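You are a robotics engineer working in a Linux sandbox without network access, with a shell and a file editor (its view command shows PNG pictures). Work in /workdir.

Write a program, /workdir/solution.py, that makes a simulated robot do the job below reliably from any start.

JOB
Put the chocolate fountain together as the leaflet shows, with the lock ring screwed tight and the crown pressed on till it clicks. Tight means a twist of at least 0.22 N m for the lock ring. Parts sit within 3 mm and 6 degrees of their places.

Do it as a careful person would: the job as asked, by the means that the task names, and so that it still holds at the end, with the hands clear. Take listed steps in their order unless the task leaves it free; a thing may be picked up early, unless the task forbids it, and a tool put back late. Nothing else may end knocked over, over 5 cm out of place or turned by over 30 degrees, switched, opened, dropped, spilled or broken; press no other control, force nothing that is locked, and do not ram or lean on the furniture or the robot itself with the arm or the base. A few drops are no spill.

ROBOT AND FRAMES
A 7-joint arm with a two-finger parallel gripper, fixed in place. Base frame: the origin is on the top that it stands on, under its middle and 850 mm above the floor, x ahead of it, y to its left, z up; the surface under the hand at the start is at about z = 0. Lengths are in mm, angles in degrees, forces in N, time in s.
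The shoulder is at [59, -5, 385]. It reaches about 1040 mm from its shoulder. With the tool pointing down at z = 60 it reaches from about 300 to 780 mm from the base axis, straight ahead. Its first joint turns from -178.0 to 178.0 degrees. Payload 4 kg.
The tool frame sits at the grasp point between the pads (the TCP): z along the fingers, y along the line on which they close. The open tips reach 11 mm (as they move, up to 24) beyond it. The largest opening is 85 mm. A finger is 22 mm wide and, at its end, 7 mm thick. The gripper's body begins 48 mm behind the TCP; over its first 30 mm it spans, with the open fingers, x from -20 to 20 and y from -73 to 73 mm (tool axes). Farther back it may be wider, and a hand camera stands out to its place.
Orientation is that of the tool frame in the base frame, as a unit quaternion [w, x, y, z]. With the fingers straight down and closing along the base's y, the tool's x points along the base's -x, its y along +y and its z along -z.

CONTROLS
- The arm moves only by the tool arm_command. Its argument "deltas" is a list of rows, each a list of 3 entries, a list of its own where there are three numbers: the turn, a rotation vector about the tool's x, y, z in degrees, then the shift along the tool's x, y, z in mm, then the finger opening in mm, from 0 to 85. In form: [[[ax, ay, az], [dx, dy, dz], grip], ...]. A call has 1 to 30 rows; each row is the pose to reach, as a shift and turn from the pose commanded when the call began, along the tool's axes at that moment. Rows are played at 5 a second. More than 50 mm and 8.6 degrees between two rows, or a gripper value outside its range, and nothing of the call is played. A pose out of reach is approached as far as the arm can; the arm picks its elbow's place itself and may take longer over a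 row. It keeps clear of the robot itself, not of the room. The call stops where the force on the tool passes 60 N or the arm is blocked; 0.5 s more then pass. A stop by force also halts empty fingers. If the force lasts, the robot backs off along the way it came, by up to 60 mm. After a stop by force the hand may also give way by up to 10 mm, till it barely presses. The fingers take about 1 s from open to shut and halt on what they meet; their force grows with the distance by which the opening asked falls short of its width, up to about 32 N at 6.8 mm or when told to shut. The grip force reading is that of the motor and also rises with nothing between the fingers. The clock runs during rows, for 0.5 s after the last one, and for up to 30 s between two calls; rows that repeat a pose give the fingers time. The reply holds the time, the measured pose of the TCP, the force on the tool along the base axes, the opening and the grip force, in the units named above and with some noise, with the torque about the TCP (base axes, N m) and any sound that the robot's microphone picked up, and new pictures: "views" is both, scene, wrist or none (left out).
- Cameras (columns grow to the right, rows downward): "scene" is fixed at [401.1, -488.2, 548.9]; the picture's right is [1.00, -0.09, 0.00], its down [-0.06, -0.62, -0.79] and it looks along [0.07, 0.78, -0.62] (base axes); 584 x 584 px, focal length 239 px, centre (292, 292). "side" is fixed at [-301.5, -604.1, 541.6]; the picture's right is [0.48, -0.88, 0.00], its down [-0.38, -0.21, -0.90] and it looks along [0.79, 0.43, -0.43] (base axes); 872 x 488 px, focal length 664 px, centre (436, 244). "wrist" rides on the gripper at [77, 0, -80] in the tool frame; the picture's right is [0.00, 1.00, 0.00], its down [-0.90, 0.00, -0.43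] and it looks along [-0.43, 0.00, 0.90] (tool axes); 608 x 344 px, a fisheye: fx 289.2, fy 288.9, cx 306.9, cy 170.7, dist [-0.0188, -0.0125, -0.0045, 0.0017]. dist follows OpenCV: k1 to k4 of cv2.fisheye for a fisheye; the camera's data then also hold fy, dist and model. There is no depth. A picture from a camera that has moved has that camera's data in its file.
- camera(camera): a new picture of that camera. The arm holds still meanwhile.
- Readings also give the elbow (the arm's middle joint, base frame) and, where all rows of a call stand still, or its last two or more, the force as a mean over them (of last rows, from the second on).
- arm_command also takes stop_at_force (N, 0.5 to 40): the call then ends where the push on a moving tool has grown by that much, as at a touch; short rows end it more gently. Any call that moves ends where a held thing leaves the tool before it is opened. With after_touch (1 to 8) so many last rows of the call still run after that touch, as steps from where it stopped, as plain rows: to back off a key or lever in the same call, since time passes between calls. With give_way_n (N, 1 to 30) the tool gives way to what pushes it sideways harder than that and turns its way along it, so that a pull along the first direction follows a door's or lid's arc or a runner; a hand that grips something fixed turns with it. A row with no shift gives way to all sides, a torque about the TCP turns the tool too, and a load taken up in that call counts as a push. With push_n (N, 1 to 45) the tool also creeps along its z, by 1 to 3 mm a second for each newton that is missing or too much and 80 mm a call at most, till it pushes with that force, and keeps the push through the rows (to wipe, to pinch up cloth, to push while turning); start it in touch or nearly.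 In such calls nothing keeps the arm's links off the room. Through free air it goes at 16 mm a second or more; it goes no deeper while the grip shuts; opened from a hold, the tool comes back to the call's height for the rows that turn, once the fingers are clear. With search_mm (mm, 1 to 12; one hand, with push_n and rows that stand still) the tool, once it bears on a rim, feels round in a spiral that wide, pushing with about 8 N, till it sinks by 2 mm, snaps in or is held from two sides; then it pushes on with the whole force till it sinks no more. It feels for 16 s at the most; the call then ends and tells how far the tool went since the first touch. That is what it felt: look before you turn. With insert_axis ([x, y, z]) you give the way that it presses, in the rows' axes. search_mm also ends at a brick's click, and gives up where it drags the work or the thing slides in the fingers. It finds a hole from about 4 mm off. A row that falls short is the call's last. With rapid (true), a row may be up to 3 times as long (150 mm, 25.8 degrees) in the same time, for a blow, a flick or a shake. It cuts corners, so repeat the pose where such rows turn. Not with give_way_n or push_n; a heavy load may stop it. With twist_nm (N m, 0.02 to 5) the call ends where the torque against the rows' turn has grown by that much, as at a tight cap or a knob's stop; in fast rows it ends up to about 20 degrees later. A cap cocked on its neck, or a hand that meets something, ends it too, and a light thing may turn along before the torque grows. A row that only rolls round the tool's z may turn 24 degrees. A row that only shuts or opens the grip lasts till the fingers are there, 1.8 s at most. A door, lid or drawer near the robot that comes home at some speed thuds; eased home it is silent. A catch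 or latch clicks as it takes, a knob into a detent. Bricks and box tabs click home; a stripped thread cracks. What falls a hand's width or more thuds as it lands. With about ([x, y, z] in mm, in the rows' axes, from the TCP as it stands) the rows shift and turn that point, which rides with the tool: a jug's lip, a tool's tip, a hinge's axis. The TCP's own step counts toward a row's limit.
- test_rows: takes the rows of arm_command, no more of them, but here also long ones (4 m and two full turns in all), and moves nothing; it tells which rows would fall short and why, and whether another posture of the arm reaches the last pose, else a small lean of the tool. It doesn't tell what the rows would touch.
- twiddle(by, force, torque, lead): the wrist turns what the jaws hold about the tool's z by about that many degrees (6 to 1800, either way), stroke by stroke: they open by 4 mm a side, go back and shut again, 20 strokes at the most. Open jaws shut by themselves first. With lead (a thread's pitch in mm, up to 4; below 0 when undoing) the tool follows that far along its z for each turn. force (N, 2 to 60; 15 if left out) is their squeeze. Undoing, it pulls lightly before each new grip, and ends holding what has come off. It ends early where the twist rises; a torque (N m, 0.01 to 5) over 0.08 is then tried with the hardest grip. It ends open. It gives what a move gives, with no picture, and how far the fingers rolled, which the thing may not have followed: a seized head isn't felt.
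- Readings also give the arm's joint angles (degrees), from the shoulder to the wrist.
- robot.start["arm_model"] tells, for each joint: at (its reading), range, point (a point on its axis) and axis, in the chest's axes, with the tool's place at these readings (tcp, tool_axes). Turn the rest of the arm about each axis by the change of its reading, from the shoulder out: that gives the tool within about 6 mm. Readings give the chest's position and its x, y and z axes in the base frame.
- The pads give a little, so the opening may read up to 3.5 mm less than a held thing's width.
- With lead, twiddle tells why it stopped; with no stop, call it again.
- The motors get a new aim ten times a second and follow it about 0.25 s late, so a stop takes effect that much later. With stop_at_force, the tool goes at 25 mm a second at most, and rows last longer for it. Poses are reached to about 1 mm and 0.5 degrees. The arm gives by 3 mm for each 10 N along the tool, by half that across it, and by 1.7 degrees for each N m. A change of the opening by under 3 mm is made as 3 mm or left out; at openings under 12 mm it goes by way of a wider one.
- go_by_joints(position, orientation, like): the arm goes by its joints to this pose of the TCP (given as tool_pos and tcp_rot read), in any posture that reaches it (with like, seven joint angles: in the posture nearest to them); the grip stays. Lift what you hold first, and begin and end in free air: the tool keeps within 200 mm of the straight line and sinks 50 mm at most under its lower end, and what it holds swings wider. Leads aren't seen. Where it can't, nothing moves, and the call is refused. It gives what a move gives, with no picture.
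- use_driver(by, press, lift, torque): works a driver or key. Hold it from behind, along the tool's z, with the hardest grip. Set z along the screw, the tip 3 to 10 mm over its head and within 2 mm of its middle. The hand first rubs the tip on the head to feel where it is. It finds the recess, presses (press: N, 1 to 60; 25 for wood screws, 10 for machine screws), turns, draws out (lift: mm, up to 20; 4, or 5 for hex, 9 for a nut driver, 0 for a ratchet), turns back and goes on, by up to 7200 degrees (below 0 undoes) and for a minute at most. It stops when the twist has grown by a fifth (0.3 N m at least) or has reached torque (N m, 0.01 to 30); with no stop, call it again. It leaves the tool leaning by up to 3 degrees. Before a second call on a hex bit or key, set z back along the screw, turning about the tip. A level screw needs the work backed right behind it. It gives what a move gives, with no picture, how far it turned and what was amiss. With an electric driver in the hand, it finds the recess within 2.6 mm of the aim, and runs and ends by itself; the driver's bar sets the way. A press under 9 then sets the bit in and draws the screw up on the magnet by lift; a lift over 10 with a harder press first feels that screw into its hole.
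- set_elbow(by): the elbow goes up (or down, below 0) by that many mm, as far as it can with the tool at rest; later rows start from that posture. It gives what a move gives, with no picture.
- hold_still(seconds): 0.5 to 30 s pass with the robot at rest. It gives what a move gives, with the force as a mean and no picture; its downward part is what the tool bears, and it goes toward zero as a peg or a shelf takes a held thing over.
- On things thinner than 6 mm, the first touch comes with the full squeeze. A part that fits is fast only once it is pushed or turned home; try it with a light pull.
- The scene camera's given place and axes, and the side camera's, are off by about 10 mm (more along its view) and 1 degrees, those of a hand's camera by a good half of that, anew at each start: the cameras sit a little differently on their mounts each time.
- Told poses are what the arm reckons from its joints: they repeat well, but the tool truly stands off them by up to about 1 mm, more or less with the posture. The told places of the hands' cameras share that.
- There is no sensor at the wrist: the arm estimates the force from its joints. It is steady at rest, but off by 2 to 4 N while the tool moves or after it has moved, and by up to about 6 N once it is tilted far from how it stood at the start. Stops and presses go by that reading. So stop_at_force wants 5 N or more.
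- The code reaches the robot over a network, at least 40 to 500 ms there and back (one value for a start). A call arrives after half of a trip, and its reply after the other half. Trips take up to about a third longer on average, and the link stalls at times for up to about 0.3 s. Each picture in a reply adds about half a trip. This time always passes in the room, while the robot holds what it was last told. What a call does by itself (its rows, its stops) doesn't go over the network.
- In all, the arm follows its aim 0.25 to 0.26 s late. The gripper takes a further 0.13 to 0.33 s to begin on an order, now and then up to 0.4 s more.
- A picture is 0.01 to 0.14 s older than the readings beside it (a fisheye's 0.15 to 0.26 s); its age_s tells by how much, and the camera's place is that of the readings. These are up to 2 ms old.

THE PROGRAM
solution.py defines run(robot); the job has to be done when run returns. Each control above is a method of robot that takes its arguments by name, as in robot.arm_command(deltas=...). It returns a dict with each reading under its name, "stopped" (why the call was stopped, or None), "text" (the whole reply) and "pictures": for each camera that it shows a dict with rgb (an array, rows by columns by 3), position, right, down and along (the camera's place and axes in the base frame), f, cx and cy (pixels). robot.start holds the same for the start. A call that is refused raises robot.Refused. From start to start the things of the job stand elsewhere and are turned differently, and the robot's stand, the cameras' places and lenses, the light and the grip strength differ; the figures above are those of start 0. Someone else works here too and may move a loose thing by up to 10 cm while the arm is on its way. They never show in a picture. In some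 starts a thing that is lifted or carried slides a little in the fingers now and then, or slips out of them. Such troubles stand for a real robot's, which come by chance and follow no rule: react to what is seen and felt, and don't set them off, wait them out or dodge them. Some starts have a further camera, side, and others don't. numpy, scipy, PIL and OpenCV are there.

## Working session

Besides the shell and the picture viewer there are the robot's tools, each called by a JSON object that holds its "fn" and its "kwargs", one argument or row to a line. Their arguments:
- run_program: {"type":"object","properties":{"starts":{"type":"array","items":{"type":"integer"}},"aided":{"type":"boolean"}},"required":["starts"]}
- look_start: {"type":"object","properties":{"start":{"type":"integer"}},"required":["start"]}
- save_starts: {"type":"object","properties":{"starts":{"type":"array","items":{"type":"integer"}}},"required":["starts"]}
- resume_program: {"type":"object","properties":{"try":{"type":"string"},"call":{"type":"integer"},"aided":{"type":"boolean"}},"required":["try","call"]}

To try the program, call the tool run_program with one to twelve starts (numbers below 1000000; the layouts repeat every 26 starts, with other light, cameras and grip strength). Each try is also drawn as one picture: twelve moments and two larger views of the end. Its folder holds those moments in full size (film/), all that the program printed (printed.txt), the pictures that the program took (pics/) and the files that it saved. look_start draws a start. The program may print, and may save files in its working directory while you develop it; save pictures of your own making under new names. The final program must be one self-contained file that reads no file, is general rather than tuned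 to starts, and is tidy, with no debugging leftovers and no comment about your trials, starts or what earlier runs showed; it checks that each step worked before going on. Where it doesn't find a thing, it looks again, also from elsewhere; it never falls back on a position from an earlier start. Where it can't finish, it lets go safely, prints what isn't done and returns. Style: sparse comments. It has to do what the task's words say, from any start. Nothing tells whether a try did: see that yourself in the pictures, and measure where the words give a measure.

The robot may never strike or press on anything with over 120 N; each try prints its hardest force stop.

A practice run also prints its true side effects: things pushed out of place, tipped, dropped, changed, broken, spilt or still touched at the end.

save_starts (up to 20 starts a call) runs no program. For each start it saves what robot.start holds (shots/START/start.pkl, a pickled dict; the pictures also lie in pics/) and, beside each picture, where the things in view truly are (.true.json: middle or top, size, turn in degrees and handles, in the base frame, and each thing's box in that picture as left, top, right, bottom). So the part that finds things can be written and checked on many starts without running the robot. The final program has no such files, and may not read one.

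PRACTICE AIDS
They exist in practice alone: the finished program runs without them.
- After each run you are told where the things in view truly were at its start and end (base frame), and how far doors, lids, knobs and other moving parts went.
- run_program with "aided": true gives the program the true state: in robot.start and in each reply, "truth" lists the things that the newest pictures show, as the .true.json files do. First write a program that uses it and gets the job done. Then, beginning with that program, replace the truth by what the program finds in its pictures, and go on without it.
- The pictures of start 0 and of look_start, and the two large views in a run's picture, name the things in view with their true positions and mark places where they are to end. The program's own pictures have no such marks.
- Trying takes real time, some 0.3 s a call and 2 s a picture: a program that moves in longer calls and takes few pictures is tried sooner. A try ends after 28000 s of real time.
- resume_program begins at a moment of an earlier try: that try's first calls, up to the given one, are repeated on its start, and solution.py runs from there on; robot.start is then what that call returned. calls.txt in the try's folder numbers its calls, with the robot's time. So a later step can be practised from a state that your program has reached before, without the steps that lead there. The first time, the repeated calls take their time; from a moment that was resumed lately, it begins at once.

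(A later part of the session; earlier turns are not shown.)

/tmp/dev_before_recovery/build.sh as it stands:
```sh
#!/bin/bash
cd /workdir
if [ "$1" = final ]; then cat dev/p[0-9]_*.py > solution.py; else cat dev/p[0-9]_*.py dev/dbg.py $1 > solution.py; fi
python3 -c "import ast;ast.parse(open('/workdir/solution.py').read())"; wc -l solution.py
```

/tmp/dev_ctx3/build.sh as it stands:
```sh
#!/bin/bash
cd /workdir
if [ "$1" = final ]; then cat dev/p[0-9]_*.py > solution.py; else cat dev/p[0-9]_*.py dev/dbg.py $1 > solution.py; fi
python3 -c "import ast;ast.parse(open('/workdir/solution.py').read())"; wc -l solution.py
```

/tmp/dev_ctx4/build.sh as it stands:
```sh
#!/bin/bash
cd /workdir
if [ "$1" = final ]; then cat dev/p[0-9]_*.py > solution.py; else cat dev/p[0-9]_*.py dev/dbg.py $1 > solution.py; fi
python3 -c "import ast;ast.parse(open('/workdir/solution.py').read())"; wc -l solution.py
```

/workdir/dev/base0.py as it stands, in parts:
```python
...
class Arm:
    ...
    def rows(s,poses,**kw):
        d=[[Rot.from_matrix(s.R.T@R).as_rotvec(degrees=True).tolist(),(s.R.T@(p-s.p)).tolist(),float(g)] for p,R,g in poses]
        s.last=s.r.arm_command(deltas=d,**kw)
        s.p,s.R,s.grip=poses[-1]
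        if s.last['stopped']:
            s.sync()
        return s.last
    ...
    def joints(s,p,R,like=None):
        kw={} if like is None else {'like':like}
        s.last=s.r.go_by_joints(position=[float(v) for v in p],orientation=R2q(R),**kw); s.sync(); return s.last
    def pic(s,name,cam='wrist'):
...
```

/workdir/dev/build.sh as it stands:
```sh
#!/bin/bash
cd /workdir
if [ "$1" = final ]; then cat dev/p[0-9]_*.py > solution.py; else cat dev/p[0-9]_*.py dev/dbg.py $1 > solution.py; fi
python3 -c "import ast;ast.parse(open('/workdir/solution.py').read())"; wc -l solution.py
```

```bash
cd /workdir; awk '{print}' runs/038_start1042/calls.txt | awk '{printf "%s ", $0; if (NR%6==0) print ""}' | sed 's/arm_command/A/g; s/go_by_joints/G/g; s/ s / /g' | head -70
```

```text
1 1.2 G 2 3.8 G 3 6.7 G 4 10.7 G 5 12.7 G 6 13.8 A 
7 16.0 G 8 17.4 G 9 18.5 A 10 20.7 G 11 22.2 G 12 23.2 A 
13 25.4 G 14 27.0 G 15 28.1 A 16 30.2 G 17 31.7 G 18 32.8 A 
19 34.9 G 20 36.7 G 21 37.8 A 22 40.0 G 23 42.0 G 24 43.7 G 
25 44.7 A 26 46.6 G 27 47.8 G 28 48.9 A 29 50.8 G 30 52.0 G 
31 53.1 A 32 55.1 G 33 56.3 G 34 57.3 A 35 59.5 G 36 60.7 G 
37 61.7 A 38 78.0 G 39 80.0 G 40 82.1 G 41 83.7 G 42 84.7 A 
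43 88.8 G 44 92.6 G 45 94.1 G 46 95.2 A 47 99.5 G 48 103.4 G 
49 107.3 G 50 111.2 G 51 112.7 G 52 113.7 A 53 121.9 G 54 125.8 G 
55 128.3 G 56 129.9 G 57 132.4 A 58 133.4 A 59 136.7 A 60 137.7 A 
61 139.8 A 62 141.1 A 63 142.6 A 64 144.1 A 65 145.8 G 66 148.2 G 
67 149.8 G 68 150.8 A 69 153.9 A 70 154.9 A 71 157.0 A 72 158.2 A 
73 159.9 A 74 162.2 A 75 163.4 A 76 165.4 A 77 167.6 A 78 169.3 A 
79 170.7 A 80 171.8 A 81 174.2 G 82 178.1 G 83 182.0 G 84 183.8 G 
85 185.2 G 86 187.3 A 87 188.4 A 88 191.6 A 89 192.7 A 90 195.2 A 
91 196.5 A 92 197.9 A 93 199.4 A 94 201.1 G 95 202.9 G 96 206.5 G 
97 207.6 G 98 208.7 A 99 211.0 A 100 212.0 A 101 214.1 A 102 215.2 A 
103 216.6 A 104 218.9 A 105 220.5 A 106 222.0 A 107 223.7 A 108 224.9 A 
109 225.9 A 110 230.0 G 111 231.7 A 112 233.3 A 113 299.5 twiddle 114 326.7 twiddle 
115 328.8 A 116 330.2 A 117 331.7 A 118 333.7 A 119 335.5 A 120 337.6 A 
121 338.8 A 122 339.8 A 123 341.8 G 124 344.0 G 125 346.5 G 126 348.9 G 
127 350.7 G 128 351.9 G 129 353.5 A 130 354.5 A 131 357.7 A 132 358.8 A 
133 360.9 A 134 362.1 A 135 363.8 A 136 365.5 A 137 367.9 G 138 369.8 G 
139 371.1 G 140 372.9 G 141 374.2 A 142 375.8 A 143 376.8 A 144 378.0 A 
145 379.5 A 146 380.9 A 147 383.1 A 148 385.2 A 149 388.0 A 150 389.6 A 
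151 390.9 A 152 391.9 A 153 393.6 G 154 396.0 G 155 398.8 G 156 402.0 G 
157 404.4 G 158 405.9 G 159 407.2 A 160 408.2 A 161 411.5 A 162 412.5 A 
163 414.6 A 164 415.8 A 165 417.4 A 166 419.0 A 167 421.4 G 168 423.4 G 
169 425.2 G 170 426.3 G 171 427.3 A 172 430.4 A 173 431.5 A 174 434.3 A 
175 436.2 A 176 437.9 A 177 440.1 A 178 446.4 A 179 448.4 A 180 451.4 A 
181 453.1 A 182 455.4 A 183 456.4 A 184 460.9 G 185 464.8 G 186 466.8 G 
187 468.4 A 188 469.5 A 189 472.8 A 190 473.9 A 191 475.2 A 192 477.1 A 
193 478.3 A 194 479.8 A 195 481.3 A 196 483.7 G 197 485.7 G 198 487.6 G 
199 489.3 G 200 490.3 A 201 493.6 A 202 494.6 A 203 497.1 A 204 501.1 A 
205 502.5 A 206 504.6 A 207 506.2 A 208 508.3 A 209 510.7 A 210 512.3 A 
211 514.3 A 212 515.4 A 213 520.5 G 214 523.7 G 215 525.6 G 216 527.1 A 
217 528.2 A 218 531.4 A 219 532.4 A 220 534.5 A 221 535.7 A 222 537.1 A 
223 538.6 A 224 540.6 G 225 542.6 G 226 543.9 G 227 546.0 G 228 547.5 G 
229 549.6 G 230 551.0 G 231 552.0 A 232 554.8 A 233 555.8 A 234 558.1 A 
235 560.8 A 236 562.4 A 237 564.7 A 238 566.1 A 239 568.2 A 240 570.8 A 
241 572.5 A 242 574.1 A 243 575.2 A 244 577.5 G 245 581.4 G 246 585.3 G 
247 589.3 G 248 593.1 G 249 596.2 G 250 598.2 G 251 599.6 G 252 601.0 A 
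253 602.1 A 254 605.4 A 255 606.4 A 256 608.4 A 257 609.7 A 258 611.3 A 
259 612.8 A 260 614.8 G 261 616.5 A 262 619.5 A 263 621.2 A 264 622.6 G 
265 624.8 G 266 625.9 A 267 629.0 G 268 630.0 A 269 634.3 G 270 638.2 G 
271 642.1 G 272 646.0 G 273 648.0 G 274 649.0 A 275 653.3 G 276 657.3 G 
277 661.3 G 278 663.6 G 279 664.7 A 280 666.8 G 281 668.4 G 282 669.4 A 
283 674.3 G 284 677.7 G 285 678.8 A 286 681.8 G 287 683.2 G 288 684.3 A 
289 688.4 G 290 692.3 G 291 696.2 G 292 700.1 G 293 701.9 G 294 702.9 A 
295 707.2 G 296 711.2 G 297 715.3 G 298 717.2 G 299 718.3 A 300 720.5 G 
301 722.2 G 302 723.3 A 303 733.0 G 304 736.8 G 305 738.2 G 306 739.8 G 
307 741.2 A 308 742.3 A 309 745.5 A 310 746.5 A 311 748.6 A 312 749.8 A 
313 751.4 A 314 752.9 A 315 754.2 G 316 756.5 G 317 758.5 G 318 759.6 G 
319 761.6 G 320 763.4 G 321 765.4 G 322 766.4 A 323 769.4 A 324 770.4 A 
325 772.6 A 326 774.9 A 327 776.3 A 328 778.5 A 329 780.2 A 330 782.3 A 
331 784.7 A 332 786.5 A 333 788.2 A 334 789.2 A 335 792.6 G 336 794.9 G 
337 796.8 G 338 798.0 G 339 799.4 A 340 800.5 A 341 803.8 A 342 804.8 A 
343 806.1 A 344 808.4 A 345 809.6 A 346 811.3 A 347 812.7 A 348 814.6 G 
349 816.6 G 350 817.9 G 351 822.0 G 352 823.2 G 353 824.2 A 354 827.1 A 
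355 828.1 A 356 830.2 A 357 831.3 A 358 832.7 A 359 834.8 A 360 836.0 A 
361 838.7 A 362 840.4 A 363 841.6 A 364 842.7 A 365 847.0 G 366 849.3 G 
367 850.9 A 368 852.0 A 369 854.9 A 370 858.1 A 371 859.5 A 372 861.4 A 
373 864.6 A 374 866.1 A 375 868.2 A 376 869.7 A 377 870.8 A 378 874.7 A 
```

View /workdir/runs/038_start1042/film.png

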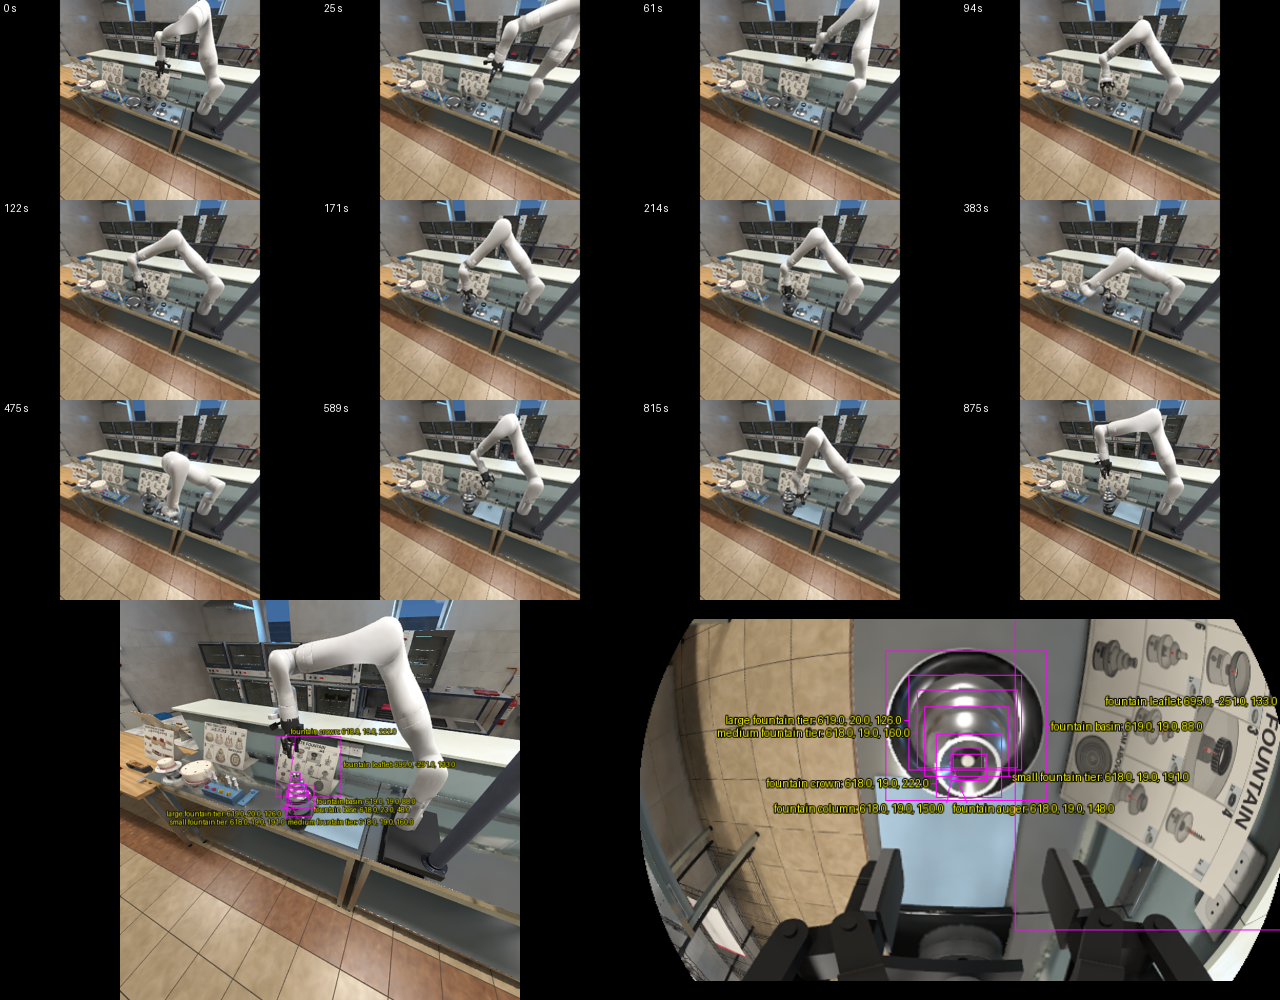

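```bash
cd /workdir; cat > solution.py <<'E'
def run(robot):
    print(robot.start["text"]); print("stopped:", robot.start.get("stopped"))
    robot.arm_command(deltas=[[[0,0,0],[0,0,0],30]], views="both")
E
```

```text
(no output)
```

{"fn": "resume_program", "kwargs": {
  "try": "038_start1042",
  "call": 260,
  "aided": true
}}

```text
start 1042: the program ran to its end; ended at 616 s after 1 calls; force stops 0; side effects: none; picture: runs/039_start1042/film.png
truly, at the start (base frame, mm): fountain base middle [618.0, 23.0, 48.0], turned -177.0 degrees; fountain basin middle [805.0, 69.0, 18.0], turned -178.0 degrees; fountain auger middle [950.0, 113.0, 78.0], turned 180.0 degrees; fountain column middle [759.0, -97.0, 72.0], turned 1.0 degrees; large fountain tier middle [438.0, 83.0, 18.0], turned 180.0 degrees; medium fountain tier middle [277.0, 118.0, 17.0], turned 27.0 degrees; small fountain tier middle [327.0, -148.0, 14.0], turned -73.0 degrees; lock ring middle [454.0, -28.0, 9.0], turned -94.0 degrees; fountain crown middle [376.0, -24.0, 12.0], turned 88.0 degrees; fountain leaflet middle [695.0, -251.0, 133.0], turned 177.0 degrees
truly, at the end (base frame, mm): fountain base middle [618.0, 23.0, 48.0], turned 180.0 degrees; fountain basin middle [618.0, 19.0, 88.0], turned 161.0 degrees; fountain auger middle [618.0, 19.0, 148.0], turned 116.0 degrees; fountain column middle [618.0, 20.0, 150.0], turned 21.0 degrees; large fountain tier middle [619.0, 20.0, 126.0], turned -161.0 degrees; medium fountain tier middle [618.0, 19.0, 160.0], turned -36.0 degrees; small fountain tier middle [322.0, -147.0, 14.0], turned -74.0 degrees; lock ring middle [618.0, 19.0, 80.0], turned -27.0 degrees; fountain crown middle [376.0, -24.0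, 12.0], turned 88.0 degrees; fountain leaflet middle [695.0, -251.0, 133.0], turned 177.0 degrees
time: 614.8
tool_pos: [333.5, -144.8, 102.8]
tcp_rot: [-0.371, -0.212, 0.9, -0.085]
contact_force: [0.9, -2.5, -1.7]
torque: [0.16, 0.4, -0.32]
finger_gap: 29.6
grip_force: 0.1
joint angles: [9.7, 59.2, 24.4, 101.5, 4.9, 59.6, -146.8]
elbow: [418.1, 55.0, 598.0]
chest position: [-0.1, 0.0, 384.8]
chest axes: [[1.0, 0.0, 0.0], [0.0, 1.0, 0.0], [0.0, 0.0, 1.0]]
stopped: the held thing left the tool; the commanded pose is now the measured one
stopped: the held thing left the tool; the commanded pose is now the measured one
```

```bash
cd /workdir; dev/build.sh final; cmp solution.py dev/final_v1.py.keep && echo restored
```

```text
1548 solution.py
restored
```

```bash
cd /workdir; cmp solution.py dev/final_v1.py.keep && echo "solution.py is the clean build"; cat dev/p2_view.py dev/p3_fit.py dev/p4_find.py
```

```text
solution.py is the clean build


# ---------------------------------------------------------------- pictures

def corners(xs, ys, zs):
    return np.array([[x, y, z] for x in xs for y in ys for z in zs], float)


def finger_blocks(gap):
    """Convex pieces of both fingers, as points in the tool frame."""
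    g, tip = gap / 2, tip_length(gap)
    pad = corners((-11, 11), (g, g + 7.5), (tip - 38, tip))
    back = np.vstack([corners((-11, 11), (g + 3, g + 9), (tip - 16,)),
                      corners((-14, 14), (g + 1, g + 21), (tip - 42, tip - 52))])
    link = np.vstack([corners((-20, 20), (g + 3, g + 21), (tip - 39, tip - 50)),
                      corners((-20, 20), (8, 0.35 * g + 58), (-78,)),
                      corners((-20, 20), (0.6 * g + 48,), (tip - 54,))])
    return [piece * [1, side, 1] for piece in (pad, back, link) for side in (1, -1)]


class View:
    """A picture of the hand camera; `error` is the shift and turn of that camera on its mount."""

    def __init__(self, reading, error):
        picture = reading["pictures"]["wrist"]
        self.rgb = picture["rgb"]
        self.colour = cv2.GaussianBlur(self.rgb.astype(np.float32), (0, 0), 0.7)
        self.shade = np.log(self.colour.mean(-1) + 30)
        self.focal = np.array([picture["f"], picture["fy"]])
        self.centre = np.array([picture["cx"], picture["cy"]])
        self.dist = picture["dist"]
        u, _, vt = np.linalg.svd(np.array([picture["right"], picture["down"], picture["along"]]).T)
        self.told = np.array(picture["position"], float), u @ vt
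        self.tool = pose_of(reading)
        self.gap = reading["finger_gap"]
        self.mount(error)
        self.free = self.uncovered()

    def mount(self, error):
        place, axes = self.told
        self.place, self.axes = place + axes @ error[:3], axes @ turn(error[3:])

    def stretch(self, angle):
        square, k = angle * angle, self.dist
        return 1 + square * (k[0] + square * (k[1] + square * (k[2] + square * k[3])))

    def project(self, points):
        local = (points - self.place) @ self.axes
        off = np.hypot(local[..., 0], local[..., 1]) + 1e-9
        angle = np.minimum(np.arctan2(off, local[..., 2]), 1.5)
        return local[..., :2] * (angle * self.stretch(angle) / off)[..., None] * self.focal + self.centre

    def rays(self, pixels):
        flat = (pixels - self.centre) / self.focal
        size = np.linalg.norm(flat, axis=-1, keepdims=True) + 1e-9
        angle = size
        for _ in range(5):
            angle = size / self.stretch(angle)
        return np.concatenate([flat * np.sin(angle) / size, np.cos(angle)], -1) @ self.axes.T

    def uncovered(self):
        free = np.zeros(self.rgb.shape[:2], np.uint8)
        cv2.circle(free, tuple(int(v) for v in self.centre), int(0.99 * self.focal[0]), 1, -1)
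        free[[0, -1]] = 0
        place, axes = self.tool
        for block in finger_blocks(self.gap):
            between = np.concatenate([block[:, None] * s + block[None] * (1 - s) for s in (0.25, 0.5)])
            pixels = self.project(between.reshape(-1, 3) @ axes.T + place)
            cv2.fillConvexPoly(free, cv2.convexHull(np.round(pixels).astype(np.int32)), 0)
        return cv2.erode(free, np.ones((5, 5), np.uint8))

    def sample(self, image, pixels, method=cv2.INTER_LINEAR):
        grid = pixels.reshape(-1, pixels.shape[-2], 2).astype(np.float32)
        values = cv2.remap(image, grid[..., 0], grid[..., 1], method)
        return values.reshape(pixels.shape[:-1] + image.shape[2:])

    def shows(self, pixels):
        return self.sample(self.free, pixels, cv2.INTER_NEAREST) > 0

    @cached_property
    def features(self):
        grey = cv2.cvtColor(self.rgb, cv2.COLOR_RGB2GRAY)
        finder = cv2.SIFT_create(1500, contrastThreshold=0.02, enable_precise_upscale=True)
        spots, looks = finder.detectAndCompute(grey, cv2.erode(self.free, np.ones((7, 7), np.uint8)))
        if not spots:
            return np.zeros((0, 2)), np.zeros((0, 128))
        return np.array([spot.pt for spot in spots]), unit(np.sqrt(looks + 1e-6))


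# ---------------------------------------------------------------- fitting outlines to edges

def seen_outline(view, solid, others):
    """The outline's points that the camera can see, in the part's axes, and the normals to it in the picture."""
    spacing = 3.0 * np.linalg.norm(solid.at(solid.shape.height) - view.place) / view.focal[0]
    points, ways = solid.outline(view.place, spacing)
    pixels = view.project(solid.world(points))
    along = view.project(solid.world(points + 0.1 * ways)) - pixels
    keep = view.shows(pixels)
    for body in (solid, *others):
        keep[keep] = ~body.hides(solid.world(points[keep]), view.place)
    keep = np.flatnonzero(keep)
    keep = keep[np.unique(pixels[keep] // 2.2, axis=0, return_index=True)[1]]
    return points[keep], unit(along[keep, ::-1] * [1, -1])


def edges_across(view, pixels, normals, reach):
    """Offsets of the edges along each normal and their strengths, from 0 to 1."""
    offsets = np.arange(-reach - 1, reach + 1.1, 0.5)
    line = pixels[:, None] + offsets[:, None] * normals[:, None]
    aside = (normals[:, ::-1] * [1.3, -1.3])[:, None]
    colour = sum(view.sample(view.colour, line + k * aside) for k in (-1, 0, 1)) / 3
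    slope = np.linalg.norm(colour[:, 2:] - colour[:, :-2], axis=-1)
    before, here, after = slope[:, :-2], slope[:, 1:-1], slope[:, 2:]
    peak = (here > before) & (here >= after) & view.shows(line[:, 2:-2])
    faint = 3.0 + 0.06 * colour[:, 2:-2].mean(-1)
    shift = 0.25 * (after - before) / np.maximum(2 * here - before - after, 1e-6)
    return offsets[2:-2] + peak * shift, peak * here ** 2 / (here ** 2 + faint ** 2)


def closeness(offsets, strengths, expected, width):
    return strengths * np.exp(-0.5 * ((offsets - expected[:, None]) / width) ** 2)


def best_shift(offsets, strengths, slopes, span):
    """The values of the first two unknowns, within the span, that bring most of the outline onto edges."""
    reach = np.abs(offsets).max()
    grid = np.arange(-reach, reach + 0.5, 0.5)
    table = np.stack([closeness(offsets, strengths, np.full(len(offsets), at), 1.0).max(1) for at in grid], 1)
    steps = np.linspace(-span, span, 2 * int(reach) + 1)
    shifts = np.array([(x, y) for x in steps for y in steps if math.hypot(x, y) <= span])
    columns = np.clip(np.round((shifts @ slopes[:, :2].T + reach) * 2), 0, len(grid) - 1).astype(int)
    return shifts[table[np.arange(len(table)), columns].sum(1).argmax()]


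def align(arrange, spread, others=(), span=0.0):
    """Finds the unknowns for which the (view, solid) pairs of arrange(unknowns) lie on edges.

    Returns them with the share of the outline that has found an edge, and the outline's length in points.
    """
    spread = np.array(spread, float)
    guess = np.zeros(len(spread))
    support, count = 0.0, 0
    for widths in ((2.0, 1.4, 1.0), (1.4, 1.0, 0.8), (0.8, 0.7, 0.6)):
        pairs = arrange(guess)
        outlines = [seen_outline(view, solid, [*others, *(s for v, s in pairs if v is view and s is not solid)])
                    for view, solid in pairs]
        normals = np.vstack([normal for _, normal in outlines])
        count = len(normals)
        if count < 15:
            return guess, 0.0, count

        def drawn(unknowns):
            return [view.project(solid.world(points)) for (view, solid), (points, _) in zip(arrange(unknowns), outlines)]

        nudged = [np.vstack(drawn(guess + nudge)) for nudge in np.eye(len(guess)) * 0.05]
        pixels = drawn(guess)
        slopes = np.stack([((moved - np.vstack(pixels)) * normals).sum(1) / 0.05 for moved in nudged], 1)
        reach = max(5, math.ceil(span * np.hypot(*slopes[:, :2].T).max()) + 2)
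        found = [edges_across(view, at, normal, reach)
                 for (view, _), at, (_, normal) in zip(pairs, pixels, outlines) if len(at)]
        offsets, strengths = (np.vstack(part) for part in zip(*found))
        step = np.zeros(len(guess))
        if span:
            step[:2], span = best_shift(offsets, strengths, slopes, span), 0.0
        for width in np.repeat(widths, 3):
            near = closeness(offsets, strengths, slopes @ step, width)
            best = np.arange(count), near.argmax(1)
            weighted = slopes.T * near[best] * 0.3
            step = np.linalg.solve(weighted @ slopes + np.diag(spread ** -2), weighted @ offsets[best] - guess / spread ** 2)
        support = closeness(offsets, strengths, slopes @ step, 0.9).max(1).mean()
        guess = guess + step
    return guess, support, count


Fit = namedtuple("Fit", "solid support count")


def fit(views, solid, span=4.0, rise=1.0, tilt=0.001, others=()):
    """Fits a part to the views; it may lie `span` aside, about `rise` higher or lower and `tilt` askew."""
    def arrange(values):
        return [(view, solid.moved(values[:3], values[3:])) for view in views]

    values, support, count = align(arrange, [span, span, rise, tilt, tilt], others, span)
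    return Fit(solid.moved(values[:3], values[3:]), support, count)


def fit_together(view, solids, span, others=()):
    """The shift that brings parts which stand on one another onto their edges, with support and count."""
    def arrange(shift):
        return [(view, solid.moved(shift)) for solid in solids]

    return align(arrange, [span, span, 1.0], others, span)


# ---------------------------------------------------------------- finding parts

TABLE = (-50, -420), (1030, 420)


class Finder:
    """Looks over a stretch of the table for outlines that the views agree on."""
    CELL, BORDER = 1.5, 72

    def __init__(self, views, low, high):
        self.views, self.fields = views, {}
        self.low = np.subtract(low, self.BORDER)
        self.size = (np.ceil((np.add(high, self.BORDER) - self.low) / self.CELL / 8) * 8).astype(int)

    def field(self, height):
        """Edge directions on a level plane, as complex numbers at twice their angle, averaged over the views."""
        if height not in self.fields:
            xs, ys = (self.low[k] + (np.arange(self.size[k] // 8) * 8 + 3.5) * self.CELL for k in (0, 1))
            plane = np.stack(np.broadcast_arrays(xs[None], ys[:, None], float(height)), -1)
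            total, weights = 0.0, 0.6
            for view in self.views:
                pixels = cv2.resize(view.project(plane).astype(np.float32), tuple(self.size))
                weight = cv2.resize(((plane - view.place) ** 2).sum(-1).astype(np.float32), tuple(self.size))
                weight = np.minimum(2.5e5 / weight, 1.5) ** 2 * view.shows(pixels)
                flat = view.sample(view.shade, pixels)
                slope = cv2.Scharr(flat, -1, 1, 0) + 1j * cv2.Scharr(flat, -1, 0, 1)
                total = total + weight * slope ** 2 / (np.abs(slope) ** 2 + 0.6)
                weights = weights + weight
            self.fields[height] = total / weights
        return self.fields[height]

    def circles(self, radius, height):
        span = int(radius / self.CELL) + 3
        spoke = np.arange(-span, span + 1)[None] + 1j * np.arange(-span, span + 1)[:, None]
        band = np.exp(-((np.abs(spoke) - radius / self.CELL) / 0.8) ** 2)
        ring = (band / band.sum() * np.exp(2j * np.angle(spoke))).astype(np.complex64)
        field = self.field(2 * round(height / 2))
        return cv2.filter2D(field.real, -1, ring.real) + cv2.filter2D(field.imag, -1, ring.imag)

    def peaks(self, score, part, count):
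        edge = int(self.BORDER / self.CELL)
        rows, columns = np.add(np.nonzero((score == cv2.dilate(score, np.ones((13, 13))))[edge:-edge, edge:-edge]), edge)
        best = np.argsort(-score[rows, columns])[:count]
        return [(score[row, column], part.moved([*(self.low + np.array([column, row]) * self.CELL), 0]))
                for row, column in zip(rows[best], columns[best])]

    def guesses(self, shape, count):
        found = []
        for foot in shape.stands_at:
            score = np.mean([self.circles(r, foot + z) for r, z in shape.marks], 0)
            found += self.peaks(score, Solid(shape, UP * foot), count)
        return sorted(found, key=lambda guess: -guess[0])

    def matches(self, part):
        """The best places on the level for a part that lies like this one, by its outline from above."""
        eye = part.foot + UP * 2000
        points, ways = part.outline(eye, 5)
        points, ways = part.world(points), ways @ part.axes.T
        seen = ~part.hides(points, eye) & (np.abs(ways[:, 2]) < 0.8)
        score = np.zeros(self.size[::-1], np.float32)
        for (x, y, z), way in zip(points[seen], ways[seen]):
            field = np.roll(self.field(4 * round(z / 4)), (-round(y / self.CELL), -round(x / self.CELL)), (0, 1))
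            score -= (field * np.complex64(np.exp(-2j * math.atan2(way[1], way[0])))).real
        return self.peaks(score / max(seen.sum(), 40), part, 3)

    def fallen(self, shape, leans, apart, floor):
        """Guesses for a part that rests on the floor at these leans, with headings that far apart."""
        found = []
        for lean in leans:
            for heading in np.linspace(0, 360, 1 + int(360 * math.sin(math.radians(lean)) / apart), endpoint=False):
                axis = turn(level(heading) * lean) @ UP
                part = Solid(shape, -axis * shape.height / 2, axis)
                found += self.matches(part.moved(UP * (floor - part.bottom)))
        return found


def facing(views, part):
    """The views that hold the part's top, nearest first."""
    top = part.world(corners((-8, 8), (-8, 8), (part.shape.height,)))
    return sorted((view for view in views if view.shows(view.project(top)).any()),
                  key=lambda view: np.linalg.norm(view.place - part.foot))


def confirm(views, guess):
    """Fits a guess to the two views that show it best."""
    def worth(view):
        found = fit([view], guess, 4)
        return -found.support * min(1, found.count / 25)

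    best = sorted(facing(views, guess)[:4], key=worth)[:2]
    return fit(best, guess, 4) if best else Fit(guess, 0.0, 0)


def identify(views, shapes):
    """Those of the shapes that the views show clearly, standing on the table."""
    def free(part):
        return all(np.linalg.norm((part.foot - other.foot)[:2]) > part.shape.radius + other.shape.radius - 10
                   for other in parts.values())

    finder, parts, rated = Finder(views, *TABLE), {}, []
    for shape in shapes:
        for score, guess in [option for option in finder.guesses(shape, 20) if option[0] > 0.2][:8]:
            found = confirm(views, guess)
            rated.append((score + found.support, found.solid))
    for rating, part in sorted(rated, key=lambda option: -option[0]):
        if rating > 0.76 and part.shape not in parts and free(part):
            parts[part.shape] = part
    return parts


def evidence(found):
    """How far a fit stands out from what stray edges would give."""
    return (found.support - 0.3) * math.sqrt(found.count)


def without(view, parts, whole):
    """The view with these parts blanked out, or only their outlines."""
    rest = copy.copy(view)
    rest.free = view.free.copy()
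    for part in parts:
        if not whole:
            points, _ = seen_outline(view, part, [other for other in parts if other is not part])
            for pixel in view.project(part.world(points)).round().astype(int).tolist():
                cv2.circle(rest.free, pixel, 2, 0, -1)
        elif ((part.skin - view.place) @ view.axes[:, 2]).min() > 20:
            cv2.fillConvexPoly(rest.free, cv2.convexHull(view.project(part.skin).round().astype(np.int32)), 0)
    return rest


def try_guesses(views, guesses, known, count, slack):
    """Fits the best guesses that differ from one another and don't lie inside known parts."""
    tried, fits = [], []
    for _, guess in sorted(guesses, key=lambda option: -option[0]):
        repeated = any(np.linalg.norm(guess.middle - old.middle) < 8 and guess.axis @ old.axis > 0.98 for old in tried)
        seen = facing(views, guess)[:6] if len(tried) < count and not repeated else ()
        if seen and not any(part.overlaps(guess) for part in known):
            tried.append(guess)
            fits.append(fit(seen, guess, 4, slack + 0.3, 1.2 * slack + 0.01, known))
    return fits


def on_table(views, shape, known, area, askew):
    """Fits of a part that stands or lies on the table or, if askew, leans on something there."""
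    views = [without(view, known, True) for view in views]
    finder = Finder(views, *area)
    fits = try_guesses(views, finder.guesses(shape, 6), known, 8, 1)
    fits += try_guesses(views, finder.fallen(shape, shape.lies_at, 5, 1), known, 60, 2)
    if askew:
        fits += try_guesses(views, finder.fallen(shape, range(10, 180, 10), 10, 1), known, 30, 4)
    return fits


def on_fountain(views, shape, known, base, heights):
    """Fits of a part that hangs on the fountain's axis at about these heights, or lies in the basin."""
    views = [without(view, known, False) for view in views]
    finder = Finder(views, base.foot[:2] - 100, base.foot[:2] + 100)
    askew = [guess for floor in (72, 82, 92) for guess in finder.fallen(shape, range(0, 181, 10), 10, floor)]
    return (try_guesses(views, [(1, Solid(shape, base.at(height))) for height in heights], known, 20, 3)
            + try_guesses(views, askew, known, 40, 5))
```

```bash
cd /workdir; cat dev/p5_calib.py dev/p6_room.py
```

```text
# ---------------------------------------------------------------- the camera on its mount

def match(a, b, slack):
    """Pixels in two views that look alike and lie on rays which meet within `slack` pixels."""
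    (pixels_a, looks_a), (pixels_b, looks_b) = a.features, b.features
    if min(len(pixels_a), len(pixels_b)) < 8:
        return np.zeros((0, 2)), np.zeros((0, 2))
    unlike = np.sqrt(np.maximum(2 - 2 * looks_a @ looks_b.T, 0))
    rays_a, rays_b, line = a.rays(pixels_a), b.rays(pixels_b), unit(b.place - a.place)
    apart = np.abs(unit(np.cross(line, rays_a)) @ rays_b.T) * a.focal[0]
    unlike[(apart > slack) | ((rays_a @ line)[:, None] < rays_b @ line)] = 0.75
    best = unlike.argmin(1)
    first, second = np.partition(unlike, 1, axis=1)[:, :2].T
    good = (first < 0.75 * second) & (unlike.argmin(0)[best] == np.arange(len(best)))
    return pixels_a[good], pixels_b[best[good]]


def pairs_of(views, slack):
    near = [(a, b) for i, a in enumerate(views) for b in views[:i] if 25 < np.linalg.norm(a.place - b.place) < 480]
    return [pair for pair in ((a, b, *match(a, b, slack)) for a, b in near) if len(pair[2]) >= 5]


def ray_misses(a, b, pixels_a, pixels_b):
    rays_a, rays_b, line = a.rays(pixels_a), b.rays(pixels_b), unit(b.place - a.place)
    spread = np.sqrt(2 - (rays_a @ line) ** 2 - (rays_b @ line) ** 2)
    return np.cross(rays_a, rays_b) @ line / spread * a.focal[0]


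def calibrate_on_texture(views):
    """The sideways shift and the turn of the camera on its mount that make the views agree."""
    spread = np.array([4, 4, 0.01, 1, 1, 1])
    values = np.zeros(6)
    for slack, scale in ((14, 1.5), (4, 0.5)):
        pairs = pairs_of(views, slack)

        def misses(guess):
            for view in views:
                view.mount(guess * spread)
            return np.concatenate([ray_misses(*pair) for pair in pairs] + [0.2 * guess])

        values = least_squares(misses, values, loss="cauchy", f_scale=scale).x
        misses(values)
    return values * spread


def calibrate_on_parts(views, parts, error):
    """Betters that shift and turn with parts of known shape that stand on the table."""
    def mount(guess):
        for view in views:
            view.mount(guess)

    mount(error)
    groups = [(part, [view for view in facing(views, part)[:7] if fit([view], part, 12, 0.01).support > 0.42])
              for part in parts]
    groups = [(part, seen) for part, seen in groups if len(seen) > 1]

    def at_depth(depth):
        mount(error + [0, 0, depth, 0, 0, 0])
        fits = [fit(seen, part, 8, 0.01) for part, seen in groups]
        return sum(found.support for found in fits), depth, [found.solid for found in fits]

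    _, depth, solids = max(map(at_depth, (0, -4, 4, -8, 8, -13, 13)), key=lambda option: option[0])
    error = error + [0, 0, depth, 0, 0, 0]

    def arrange(values):
        mount(error + values[:6])
        return [(view, solid.moved(shift))
                for solid, (_, seen), shift in zip(solids, groups, values[6:].reshape(-1, 3)) for view in seen]

    spread = [3, 3, 3, 0.3, 0.3, 0.3] + [s for solid in solids for s in (3, 3, 0.7 if solid.foot[2] > 0.5 else 0.2)]
    error = error + (align(arrange, spread)[0][:6] if groups else 0)
    mount(error)
    return error


def standing_points(views):
    """Points above the table that several views agree on."""
    points = [np.zeros((0, 3))]
    for a, b, pixels_a, pixels_b in pairs_of(views, 2):
        rays_a, rays_b, line = a.rays(pixels_a), b.rays(pixels_b), b.place - a.place
        cosine = (rays_a * rays_b).sum(1)
        depth = (rays_a @ line - cosine * (rays_b @ line)) / np.maximum(1 - cosine ** 2, 1e-6)
        points.append((a.place + rays_a * depth[:, None])[(cosine < 0.985) & (depth > 100)])
    points = np.vstack(points)
    points = points[(points[:, 2] > 12) & (points[:, 2] < 340)]
    return points[(np.linalg.norm(points[:, None] - points, axis=-1) < 30).sum(1) >= 4]


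# ---------------------------------------------------------------- reach and clearance

SHOULDER = np.array([60.0, 0.0, 384.8])
UPPER_ARM, FOREARM, HAND = 420.8, 314.3, 309.5
LEAFLET_WIDTH = 425
BACKWARD = -7.5  # an upper arm that leans back farther meets the robot's own stand
JOINT_LOW = np.array([-170, -122, -170, 12, -172, -115, -172])
JOINT_HIGH = np.array([170, 122, 170, 143, 172, 115, 172])
HAND_BALLS = np.array([(0, 0, -112, 45), (0, 0, -150, 48), (0, 0, -200, 48), (0, 0, -255, 50), (0, 0, -309, 55),
                       (80, 15, -92, 26), (80, -15, -92, 26), (60, 30, -145, 24), (60, -30, -145, 24),
                       (-47, 0, -95, 26)], float)


def swivel(about_z, about_y):
    return turn([0, 0, about_z]) @ turn([0, about_y, 0])


def forward(joints):
    """The tool's place and axes, and the elbow."""
    upper = swivel(joints[0], joints[1])
    fore = upper @ swivel(-joints[2], joints[3])
    axes = fore @ swivel(-joints[4], joints[5]) @ turn([0, 0, 180 - joints[6]])
    elbow = SHOULDER + upper[:, 2] * UPPER_ARM
    return elbow + fore[:, 2] * FOREARM + axes[:, 2] * HAND, axes, elbow


def solve(place, axes, swing, bend):
    """Joint angles for a pose, with this swing of the elbow and this sign of the wrist's bend; None out of reach."""
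    wrist = place - axes[:, 2] * HAND - SHOULDER
    cosine = (wrist @ wrist - UPPER_ARM ** 2 - FOREARM ** 2) / (2 * UPPER_ARM * FOREARM)
    if abs(cosine) > 1:
        return None
    fold = math.degrees(math.acos(cosine))
    lower = swivel(-swing, fold)
    x, y, z = UP * UPPER_ARM + lower[:, 2] * FOREARM
    out = wrist[:2] @ wrist[:2] - y * y
    if out < 0:
        return None
    first = math.degrees(math.atan2(wrist[1], wrist[0]) - math.atan2(y, out ** 0.5))
    second = math.degrees(math.atan2(out ** 0.5, wrist[2]) - math.atan2(x, z))
    rest = (swivel(first, second) @ lower).T @ axes
    last = np.degrees([-math.atan2(bend * rest[1, 2], bend * rest[0, 2]), bend * math.acos(np.clip(rest[2, 2], -1, 1)),
                       -math.atan2(-bend * rest[2, 1], bend * rest[2, 0])])
    return (np.array([first, second, swing, fold, *last]) + 180) % 360 - 180


def play(joints):
    """How far the joints are from their limits."""
    return -1.0 if joints is None else min((joints - JOINT_LOW).min(), (JOINT_HIGH - joints).min())


def body_of(gap, held=None):
    """Balls, as rows of centre and radius in the tool frame, that stand for the hand and what it holds."""
    points = [(block[:, None] + block).reshape(-1, 3) / 2 for block in finger_blocks(gap)]
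    points = np.unique(np.vstack(points + ([held.skin] if held else [])).round(), axis=0)
    return np.vstack([np.column_stack([points, np.zeros(len(points))]), HAND_BALLS])


def block(*faces):
    """A convex obstacle, from faces given as (outward normal, point)."""
    normals = unit([normal for normal, _ in faces])
    return normals, (normals * [point for _, point in faces]).sum(1)


def box(low, high):
    return block(*[(-way, low) for way in np.eye(3)], *[(way, high) for way in np.eye(3)])


def leaflet_blocks(points):
    """The leaflet, a printed sheet that leans back, and the wall with its shelf behind it."""
    pick = np.random.default_rng(0)
    sheet = points[:0]
    for _ in range(300 if len(points) > 20 else 0):
        a, b, c = points[pick.choice(len(points), 3, replace=False)]
        normal = unit(np.cross(b - a, c - a) + 1e-9)
        on_it = points[np.abs((points - a) @ normal) < 5]
        if 0.2 < abs(normal[2]) < 0.8 and len(on_it) > len(sheet):
            sheet = on_it
    if len(sheet) < 20:
        return None
    middle = sheet.mean(0)
    normal = np.linalg.svd(sheet - middle, full_matrices=False)[2][2]
    normal *= np.sign(normal[2])
    across = unit(np.cross(UP, normal))
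    rising = np.cross(normal, across)
    along = (sheet - middle) @ across
    seen = max((along[(along >= first) & (along < first + LEAFLET_WIDTH - 25)] for first in along), key=len)
    unseen = min(45, LEAFLET_WIDTH - np.ptp(seen))
    ends = [middle + across * (seen.min() - unseen), middle + across * (seen.max() + unseen)]
    tops = [end + rising * (270 - end[2]) / rising[2] for end in ends]
    back = np.array([0, -np.sign(normal[1]), 0])
    wall = max(tops, key=lambda top: top @ back) + back * 10
    return [block((normal, middle), (-across, ends[0]), (across, ends[1]), (UP, tops[0])),
            block((-back, wall), (UP, UP * 320))]


class Room:
    """What the hand has to keep clear of. Until it has been seen, that is all below the hand's starting level."""

    def __init__(self, start):
        self.parts = {}
        self.blocks = [block((UP, UP * 320))]
        cameras = [picture["position"] for name, picture in start["pictures"].items() if name != "wrist"]
        self.fixed = [box(np.subtract(place, 20), np.add(place, 20)) for place in cameras]
        self.fixed += [box((-110, -125, 0), (120, 205, 100)), box((-110, 130, 0), (-50, 190, 900))]
        self.posts = [(*SHOULDER[:2], -55, 55, 440)]

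    def furnish(self, points):
        for part in self.parts.values():
            points = points[np.linalg.norm((points - part.foot)[:, :2], axis=1) > part.shape.radius + 10]
        self.blocks = leaflet_blocks(points) or [box(point - 25, point + 25) for point in points[::3]]
        # The auger's holder is at one end of the parts; tall things of other use stand beyond it.
        holder = self.parts[AUGER].foot
        outward = np.array([np.sign(holder[0] - self.parts[BASE].foot[0]), 0, 0])
        self.blocks.append(block((-outward, holder + outward * 58), (UP, UP * 145)))
        self.blocks.append(box(holder * [1, 1, 0] - [32, 125, 0], holder * [1, 1, 0] + [32, 125, 30]))

    def clearance(self, joints, body, skip=()):
        if joints[1] < BACKWARD:
            return -1.0
        place, axes, elbow = forward(joints)
        wrist = place - axes[:, 2] * HAND
        centres = np.vstack([body[:, :3] @ axes.T + place, np.linspace(wrist, elbow, 5)])
        radii = np.concatenate([body[:, 3], np.full(5, 52)])
        posts = np.array(self.posts + [post for part in self.parts.values() if part.shape not in skip
                                       for post in part.posts])
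        distance = np.linalg.norm(centres[:, None, :2] - posts[:, :2], axis=-1)
        aside, above = np.maximum(posts[:, 2] - distance, distance - posts[:, 3]), centres[:, 2:] - posts[:, 4]
        gaps = [(np.hypot(aside.clip(0), above.clip(0)) + np.maximum(aside, above).clip(None, 0)).min(1)]
        gaps += [(centres @ normals.T - offsets).max(1) for normals, offsets in self.blocks + self.fixed]
        gaps.append(np.where(radii > 0, centres[:, 2], 10 * (centres[:, 2] - 1.5)))
        return (np.min(gaps, 0) - radii).min()

    def posture(self, place, axes, rises, body, skip=(), near=None):
        """The best joint angles for a pose, and what they cost, if the hand can also go up from it by `rises`."""
        best = math.inf, None
        for swing in (0, 20, -20, 40, -40, 65, -65):
            for bend in (1, -1):
                joints = solve(place, axes, swing, bend)
                if play(joints) < 0:
                    continue
                way = [joints] + [solve(place + UP * rise, axes, swing, bend) for rise in rises]
                ease = min(map(play, way))
                if ease >= 0 and np.ptp(way, axis=0).max() < 70:
                    stretched = max(0, 22 - min(abs(q[5]) for q in way))
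                    cost = max(0, 20 - ease) ** 2 / 10 + stretched ** 2 / 5 + abs(swing) / 8 + (bend < 0) * 3
                    cost += (joints[4] ** 2 + joints[6] ** 2) / 5000
                    cost += 0 if near is None else np.abs(joints - near).max() / 15
                    best = min(best, (cost, way), key=lambda option: option[0])
            if best[0] < abs(swing) / 8:
                break
        if best[1] is None:
            return best
        cost, way = best
        room = min(self.clearance(way[0], body, skip), self.clearance(way[-1], body, skip) - 12)
        return (cost + max(0, 25 - room) ** 2 / 8, way[0]) if room > 2 else (math.inf, None)

    def passable(self, way, body, skip, margin, leaving):
        """True if the way keeps the margin or, leaving a tight spot, gets no tighter till it does."""
        need = -math.inf if leaving else margin
        for joints in way:
            room = self.clearance(joints, body, skip)
            if room < need:
                return False
            need = min(margin, max(need, room - 3))
        return need == margin

    def route(self, start, goal, body, skip=(), lowest=0.0, highest=480.0, arches=(0, 12, 25, 40), leaving=False):
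        """Joint angles along the lowest clear way that goes up, across and down."""
        ends = [(joints, *forward(joints)[:2]) for joints in (start, goal)]
        heights = np.arange(max(lowest, min(place[2] for _, place, _ in ends)), highest, 20)
        lifts = [[straight(joints, place + UP * max(0, height - place[2]), axes) for joints, place, axes in ends]
                 for height in heights]
        for margin, arch in product((20, 8), (None, *arches)):
            for rise, fall in lifts:
                if arch is None:
                    way = straight(rise[-1], *forward(fall[-1])[:2], fall[-1][2])
                    if np.abs(way[-1] - fall[-1]).max() > 1:
                        continue
                else:
                    way = np.linspace(rise[-1], fall[-1], 9 + int(np.abs(fall[-1] - rise[-1]).max() / 4))
                    way[:, 1] -= arch * np.sin(np.linspace(0, np.pi, len(way)))
                if self.passable(way, body, skip, margin, leaving):
                    return [rise, way, fall[::-1]]
        return None


def straight(joints, to_place, to_axes, swing=None):
    """Joint angles along a straight move from this posture, as far as the arm can follow it."""
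    place, axes, _ = forward(joints)
    shift, spin, sway = to_place - place, turn_of(to_axes @ axes.T), 0 if swing is None else swing - joints[2]
    count = 1 + int(max(np.linalg.norm(shift) / 20, np.linalg.norm(spin) / 5, abs(sway) / 5))
    way = [joints]
    for share in np.arange(1, count + 1) / count:
        step = solve(place + shift * share, turn(spin * share) @ axes, joints[2] + sway * share, np.sign(joints[5]))
        if step is None or play(step) < min(0, play(joints)) - 0.1 or np.abs(step - way[-1]).max() > 22:
            break
        way.append(step)
    return np.array(way)
```

```bash
cd /workdir; cut -c1-230 runs/037_start8/printed.txt | grep -v '^   #' | sed -n 16,60p
```

```text
     held v17 basin foot [ 440.  -230.   112.8] tilt [ 0.3 -0. ] moved [0.4 0.1 0.3] sup 0.68 n 208
     together v17 base [ 440.6 -230.2    0.3] moved [ 0.7  0.1 -0. ] sup 0.44 n 72
> lower basin
   lower = (True, np.float64(0.1))
     together v18 base [ 439.6 -229.2   -0.6] moved [-1.   1.  -0.9] sup 0.67 n 167
     fit v[18] basin foot [ 440.  -229.7   69.7] tilt [ 0.2 -0. ] moved [ 0.4 -0.5  0.3] sup 0.65 n 223
> take lock ring
> plan_grasp 
   plan_grasp = pad [-0.  -0.  -4.1] z [7.1 0.  7.1] x [-7.1  0.   7.1] w 58 turning True q [-0.3 64.7  0.  82.9 11.1 76.5  8.4]
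     fit v[19] lock ring foot [392.2 -61.8  15. ] tilt [ 0.2 -0. ] moved [ 0.2 -0.4  0.1] sup 0.61 n 307
     fit v[20] lock ring foot [391.3 -62.5  15.2] tilt [ 0.2 -0. ] moved [-0.8 -0.7  0.1] sup 0.68 n 170
     fit v[19, 20] lock ring foot [392.7 -61.7  15.4] tilt [ 0.3 -0.1] moved [0.5 0.1 0.4] sup 0.62 n 482
> put_down 
> let_go lock ring
> search lock ring
!! TROUBLE there is no clear way for the arm
   locate = v21-24 3.1/0.45 [ 235.1 -222.9    7.3] lean 0; 1.8/0.57 [ 462.7 -146.4   30. ] lean 91; 1.8/0.56 [ 538.1 -284.3  109.8] lean 106 TRUE [235.0, -223.0, 7.0] tilt 180 rel [-204.6    6.2    7.6]
!! TROUBLE there is no clear way for the arm
   locate = v25-28 2.6/0.43 [ 235.2 -222.9    6.7] lean 0 TRUE [235.0, -223.0, 7.0] tilt 180 rel [-204.6    6.2    7.6]
   locate = v29-33  TRUE [235.0, -223.0, 7.0] tilt 180 rel [-204.6    6.2    7.6]
   locate = v34-38 2.6/0.51 [ 538.4 -239.2   28.7] lean 106; 1.5/0.49 [ 589.2 -287.6   29.8] lean 76 TRUE [235.0, -223.0, 7.0] tilt 180 rel [-204.6    6.2    7.6]
   locate = v21-49 3.3/0.44 [ 235.1 -223.     7.3] lean 0; 2.0/0.47 [ 463.9 -147.2   29.4] lean 91; 1.1/0.40 [ 532.8 -251.7   29.9] lean 91 TRUE [235.0, -223.0, 7.0] tilt 180 rel [-204.6    6.2    7.6]
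   locate = v50-54 1.6/0.49 [ 555.2 -237.8   30.3] lean 110 TRUE [235.0, -223.0, 7.0] tilt 180 rel [-204.6    6.2    7.6]
   locate = v21-49 3.4/0.44 [ 235.1 -223.     7.3] lean 0; 1.9/0.46 [ 464.1 -147.1   29.3] lean 92; 1.7/0.46 [ -23.9 -301.3   31.4] lean 81 TRUE [235.0, -223.0, 7.0] tilt 180 rel [-204.6    6.2    7.6]
   locate = v55-59  TRUE [235.0, -223.0, 7.0] tilt 180 rel [-204.6    6.2    7.6]
!! TROUBLE the lock ring cannot be found
Stopped the lock ring cannot be found
> take crown
> plan_grasp 
   plan_grasp = pad [ 0.   0.  18.4] z [-6.2  0.  -7.9] x [ 7.9  0.  -6.2] w 48 turning False q [ 8.5 68.6  0.  63.9 52.2 47.9 71.2]
     fit v[60] crown foot [764.5 -85.5   1.8] tilt [-0.   0.2] moved [ 0.9 -1.7  0.8] sup 0.59 n 316
     fit v[61] crown foot [764.1 -85.2   2.5] tilt [-0.   0.2] moved [-0.4  0.4  0.7] sup 0.59 n 277
     fit v[60, 61] crown foot [764.1 -84.8   2.5] tilt [-0. -0.] moved [-0.4  0.7  0.7] sup 0.58 n 591
> put_down 
> let_go crown
> search crown
!! TROUBLE there is no clear way for the arm
   locate = v62-65 5.7/0.59 [ 237.7 -143.9   10.6] lean 0; 1.7/0.57 [ 535.  -281.9  114.1] lean 70; 1.5/0.43 [328.3  44.4  11.1] lean 0 TRUE [237.0, -145.0, 10.0] tilt 0 rel [-202.6   84.2   10.6]
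!! TROUBLE there is no clear way for the arm
   locate = v66-69 6.0/0.60 [ 237.6 -143.7   10.6] lean 0 TRUE [237.0, -145.0, 10.0] tilt 0 rel [-202.6   84.2   10.6]
> take crown
> plan_grasp 
   plan_grasp = pad [ 0.   0.  17.6] z [ 4.2  0.  -9.1] x [9.1 0.  4.2] w 48 turning False q [-66.4  48.4 -20.  125.8   9.4  31.2 146.7]
     fit v[70] crown foot [ 237.6 -144.     0.6] tilt [-0.  -0.2] moved [-0.  -0.3  0. ] sup 0.74 n 228
     fit v[71] crown foot [ 237.4 -144.4    0.7] tilt [-0.  -0.2] moved [-0.2 -0.4  0.1] sup 0.78 n 330
```

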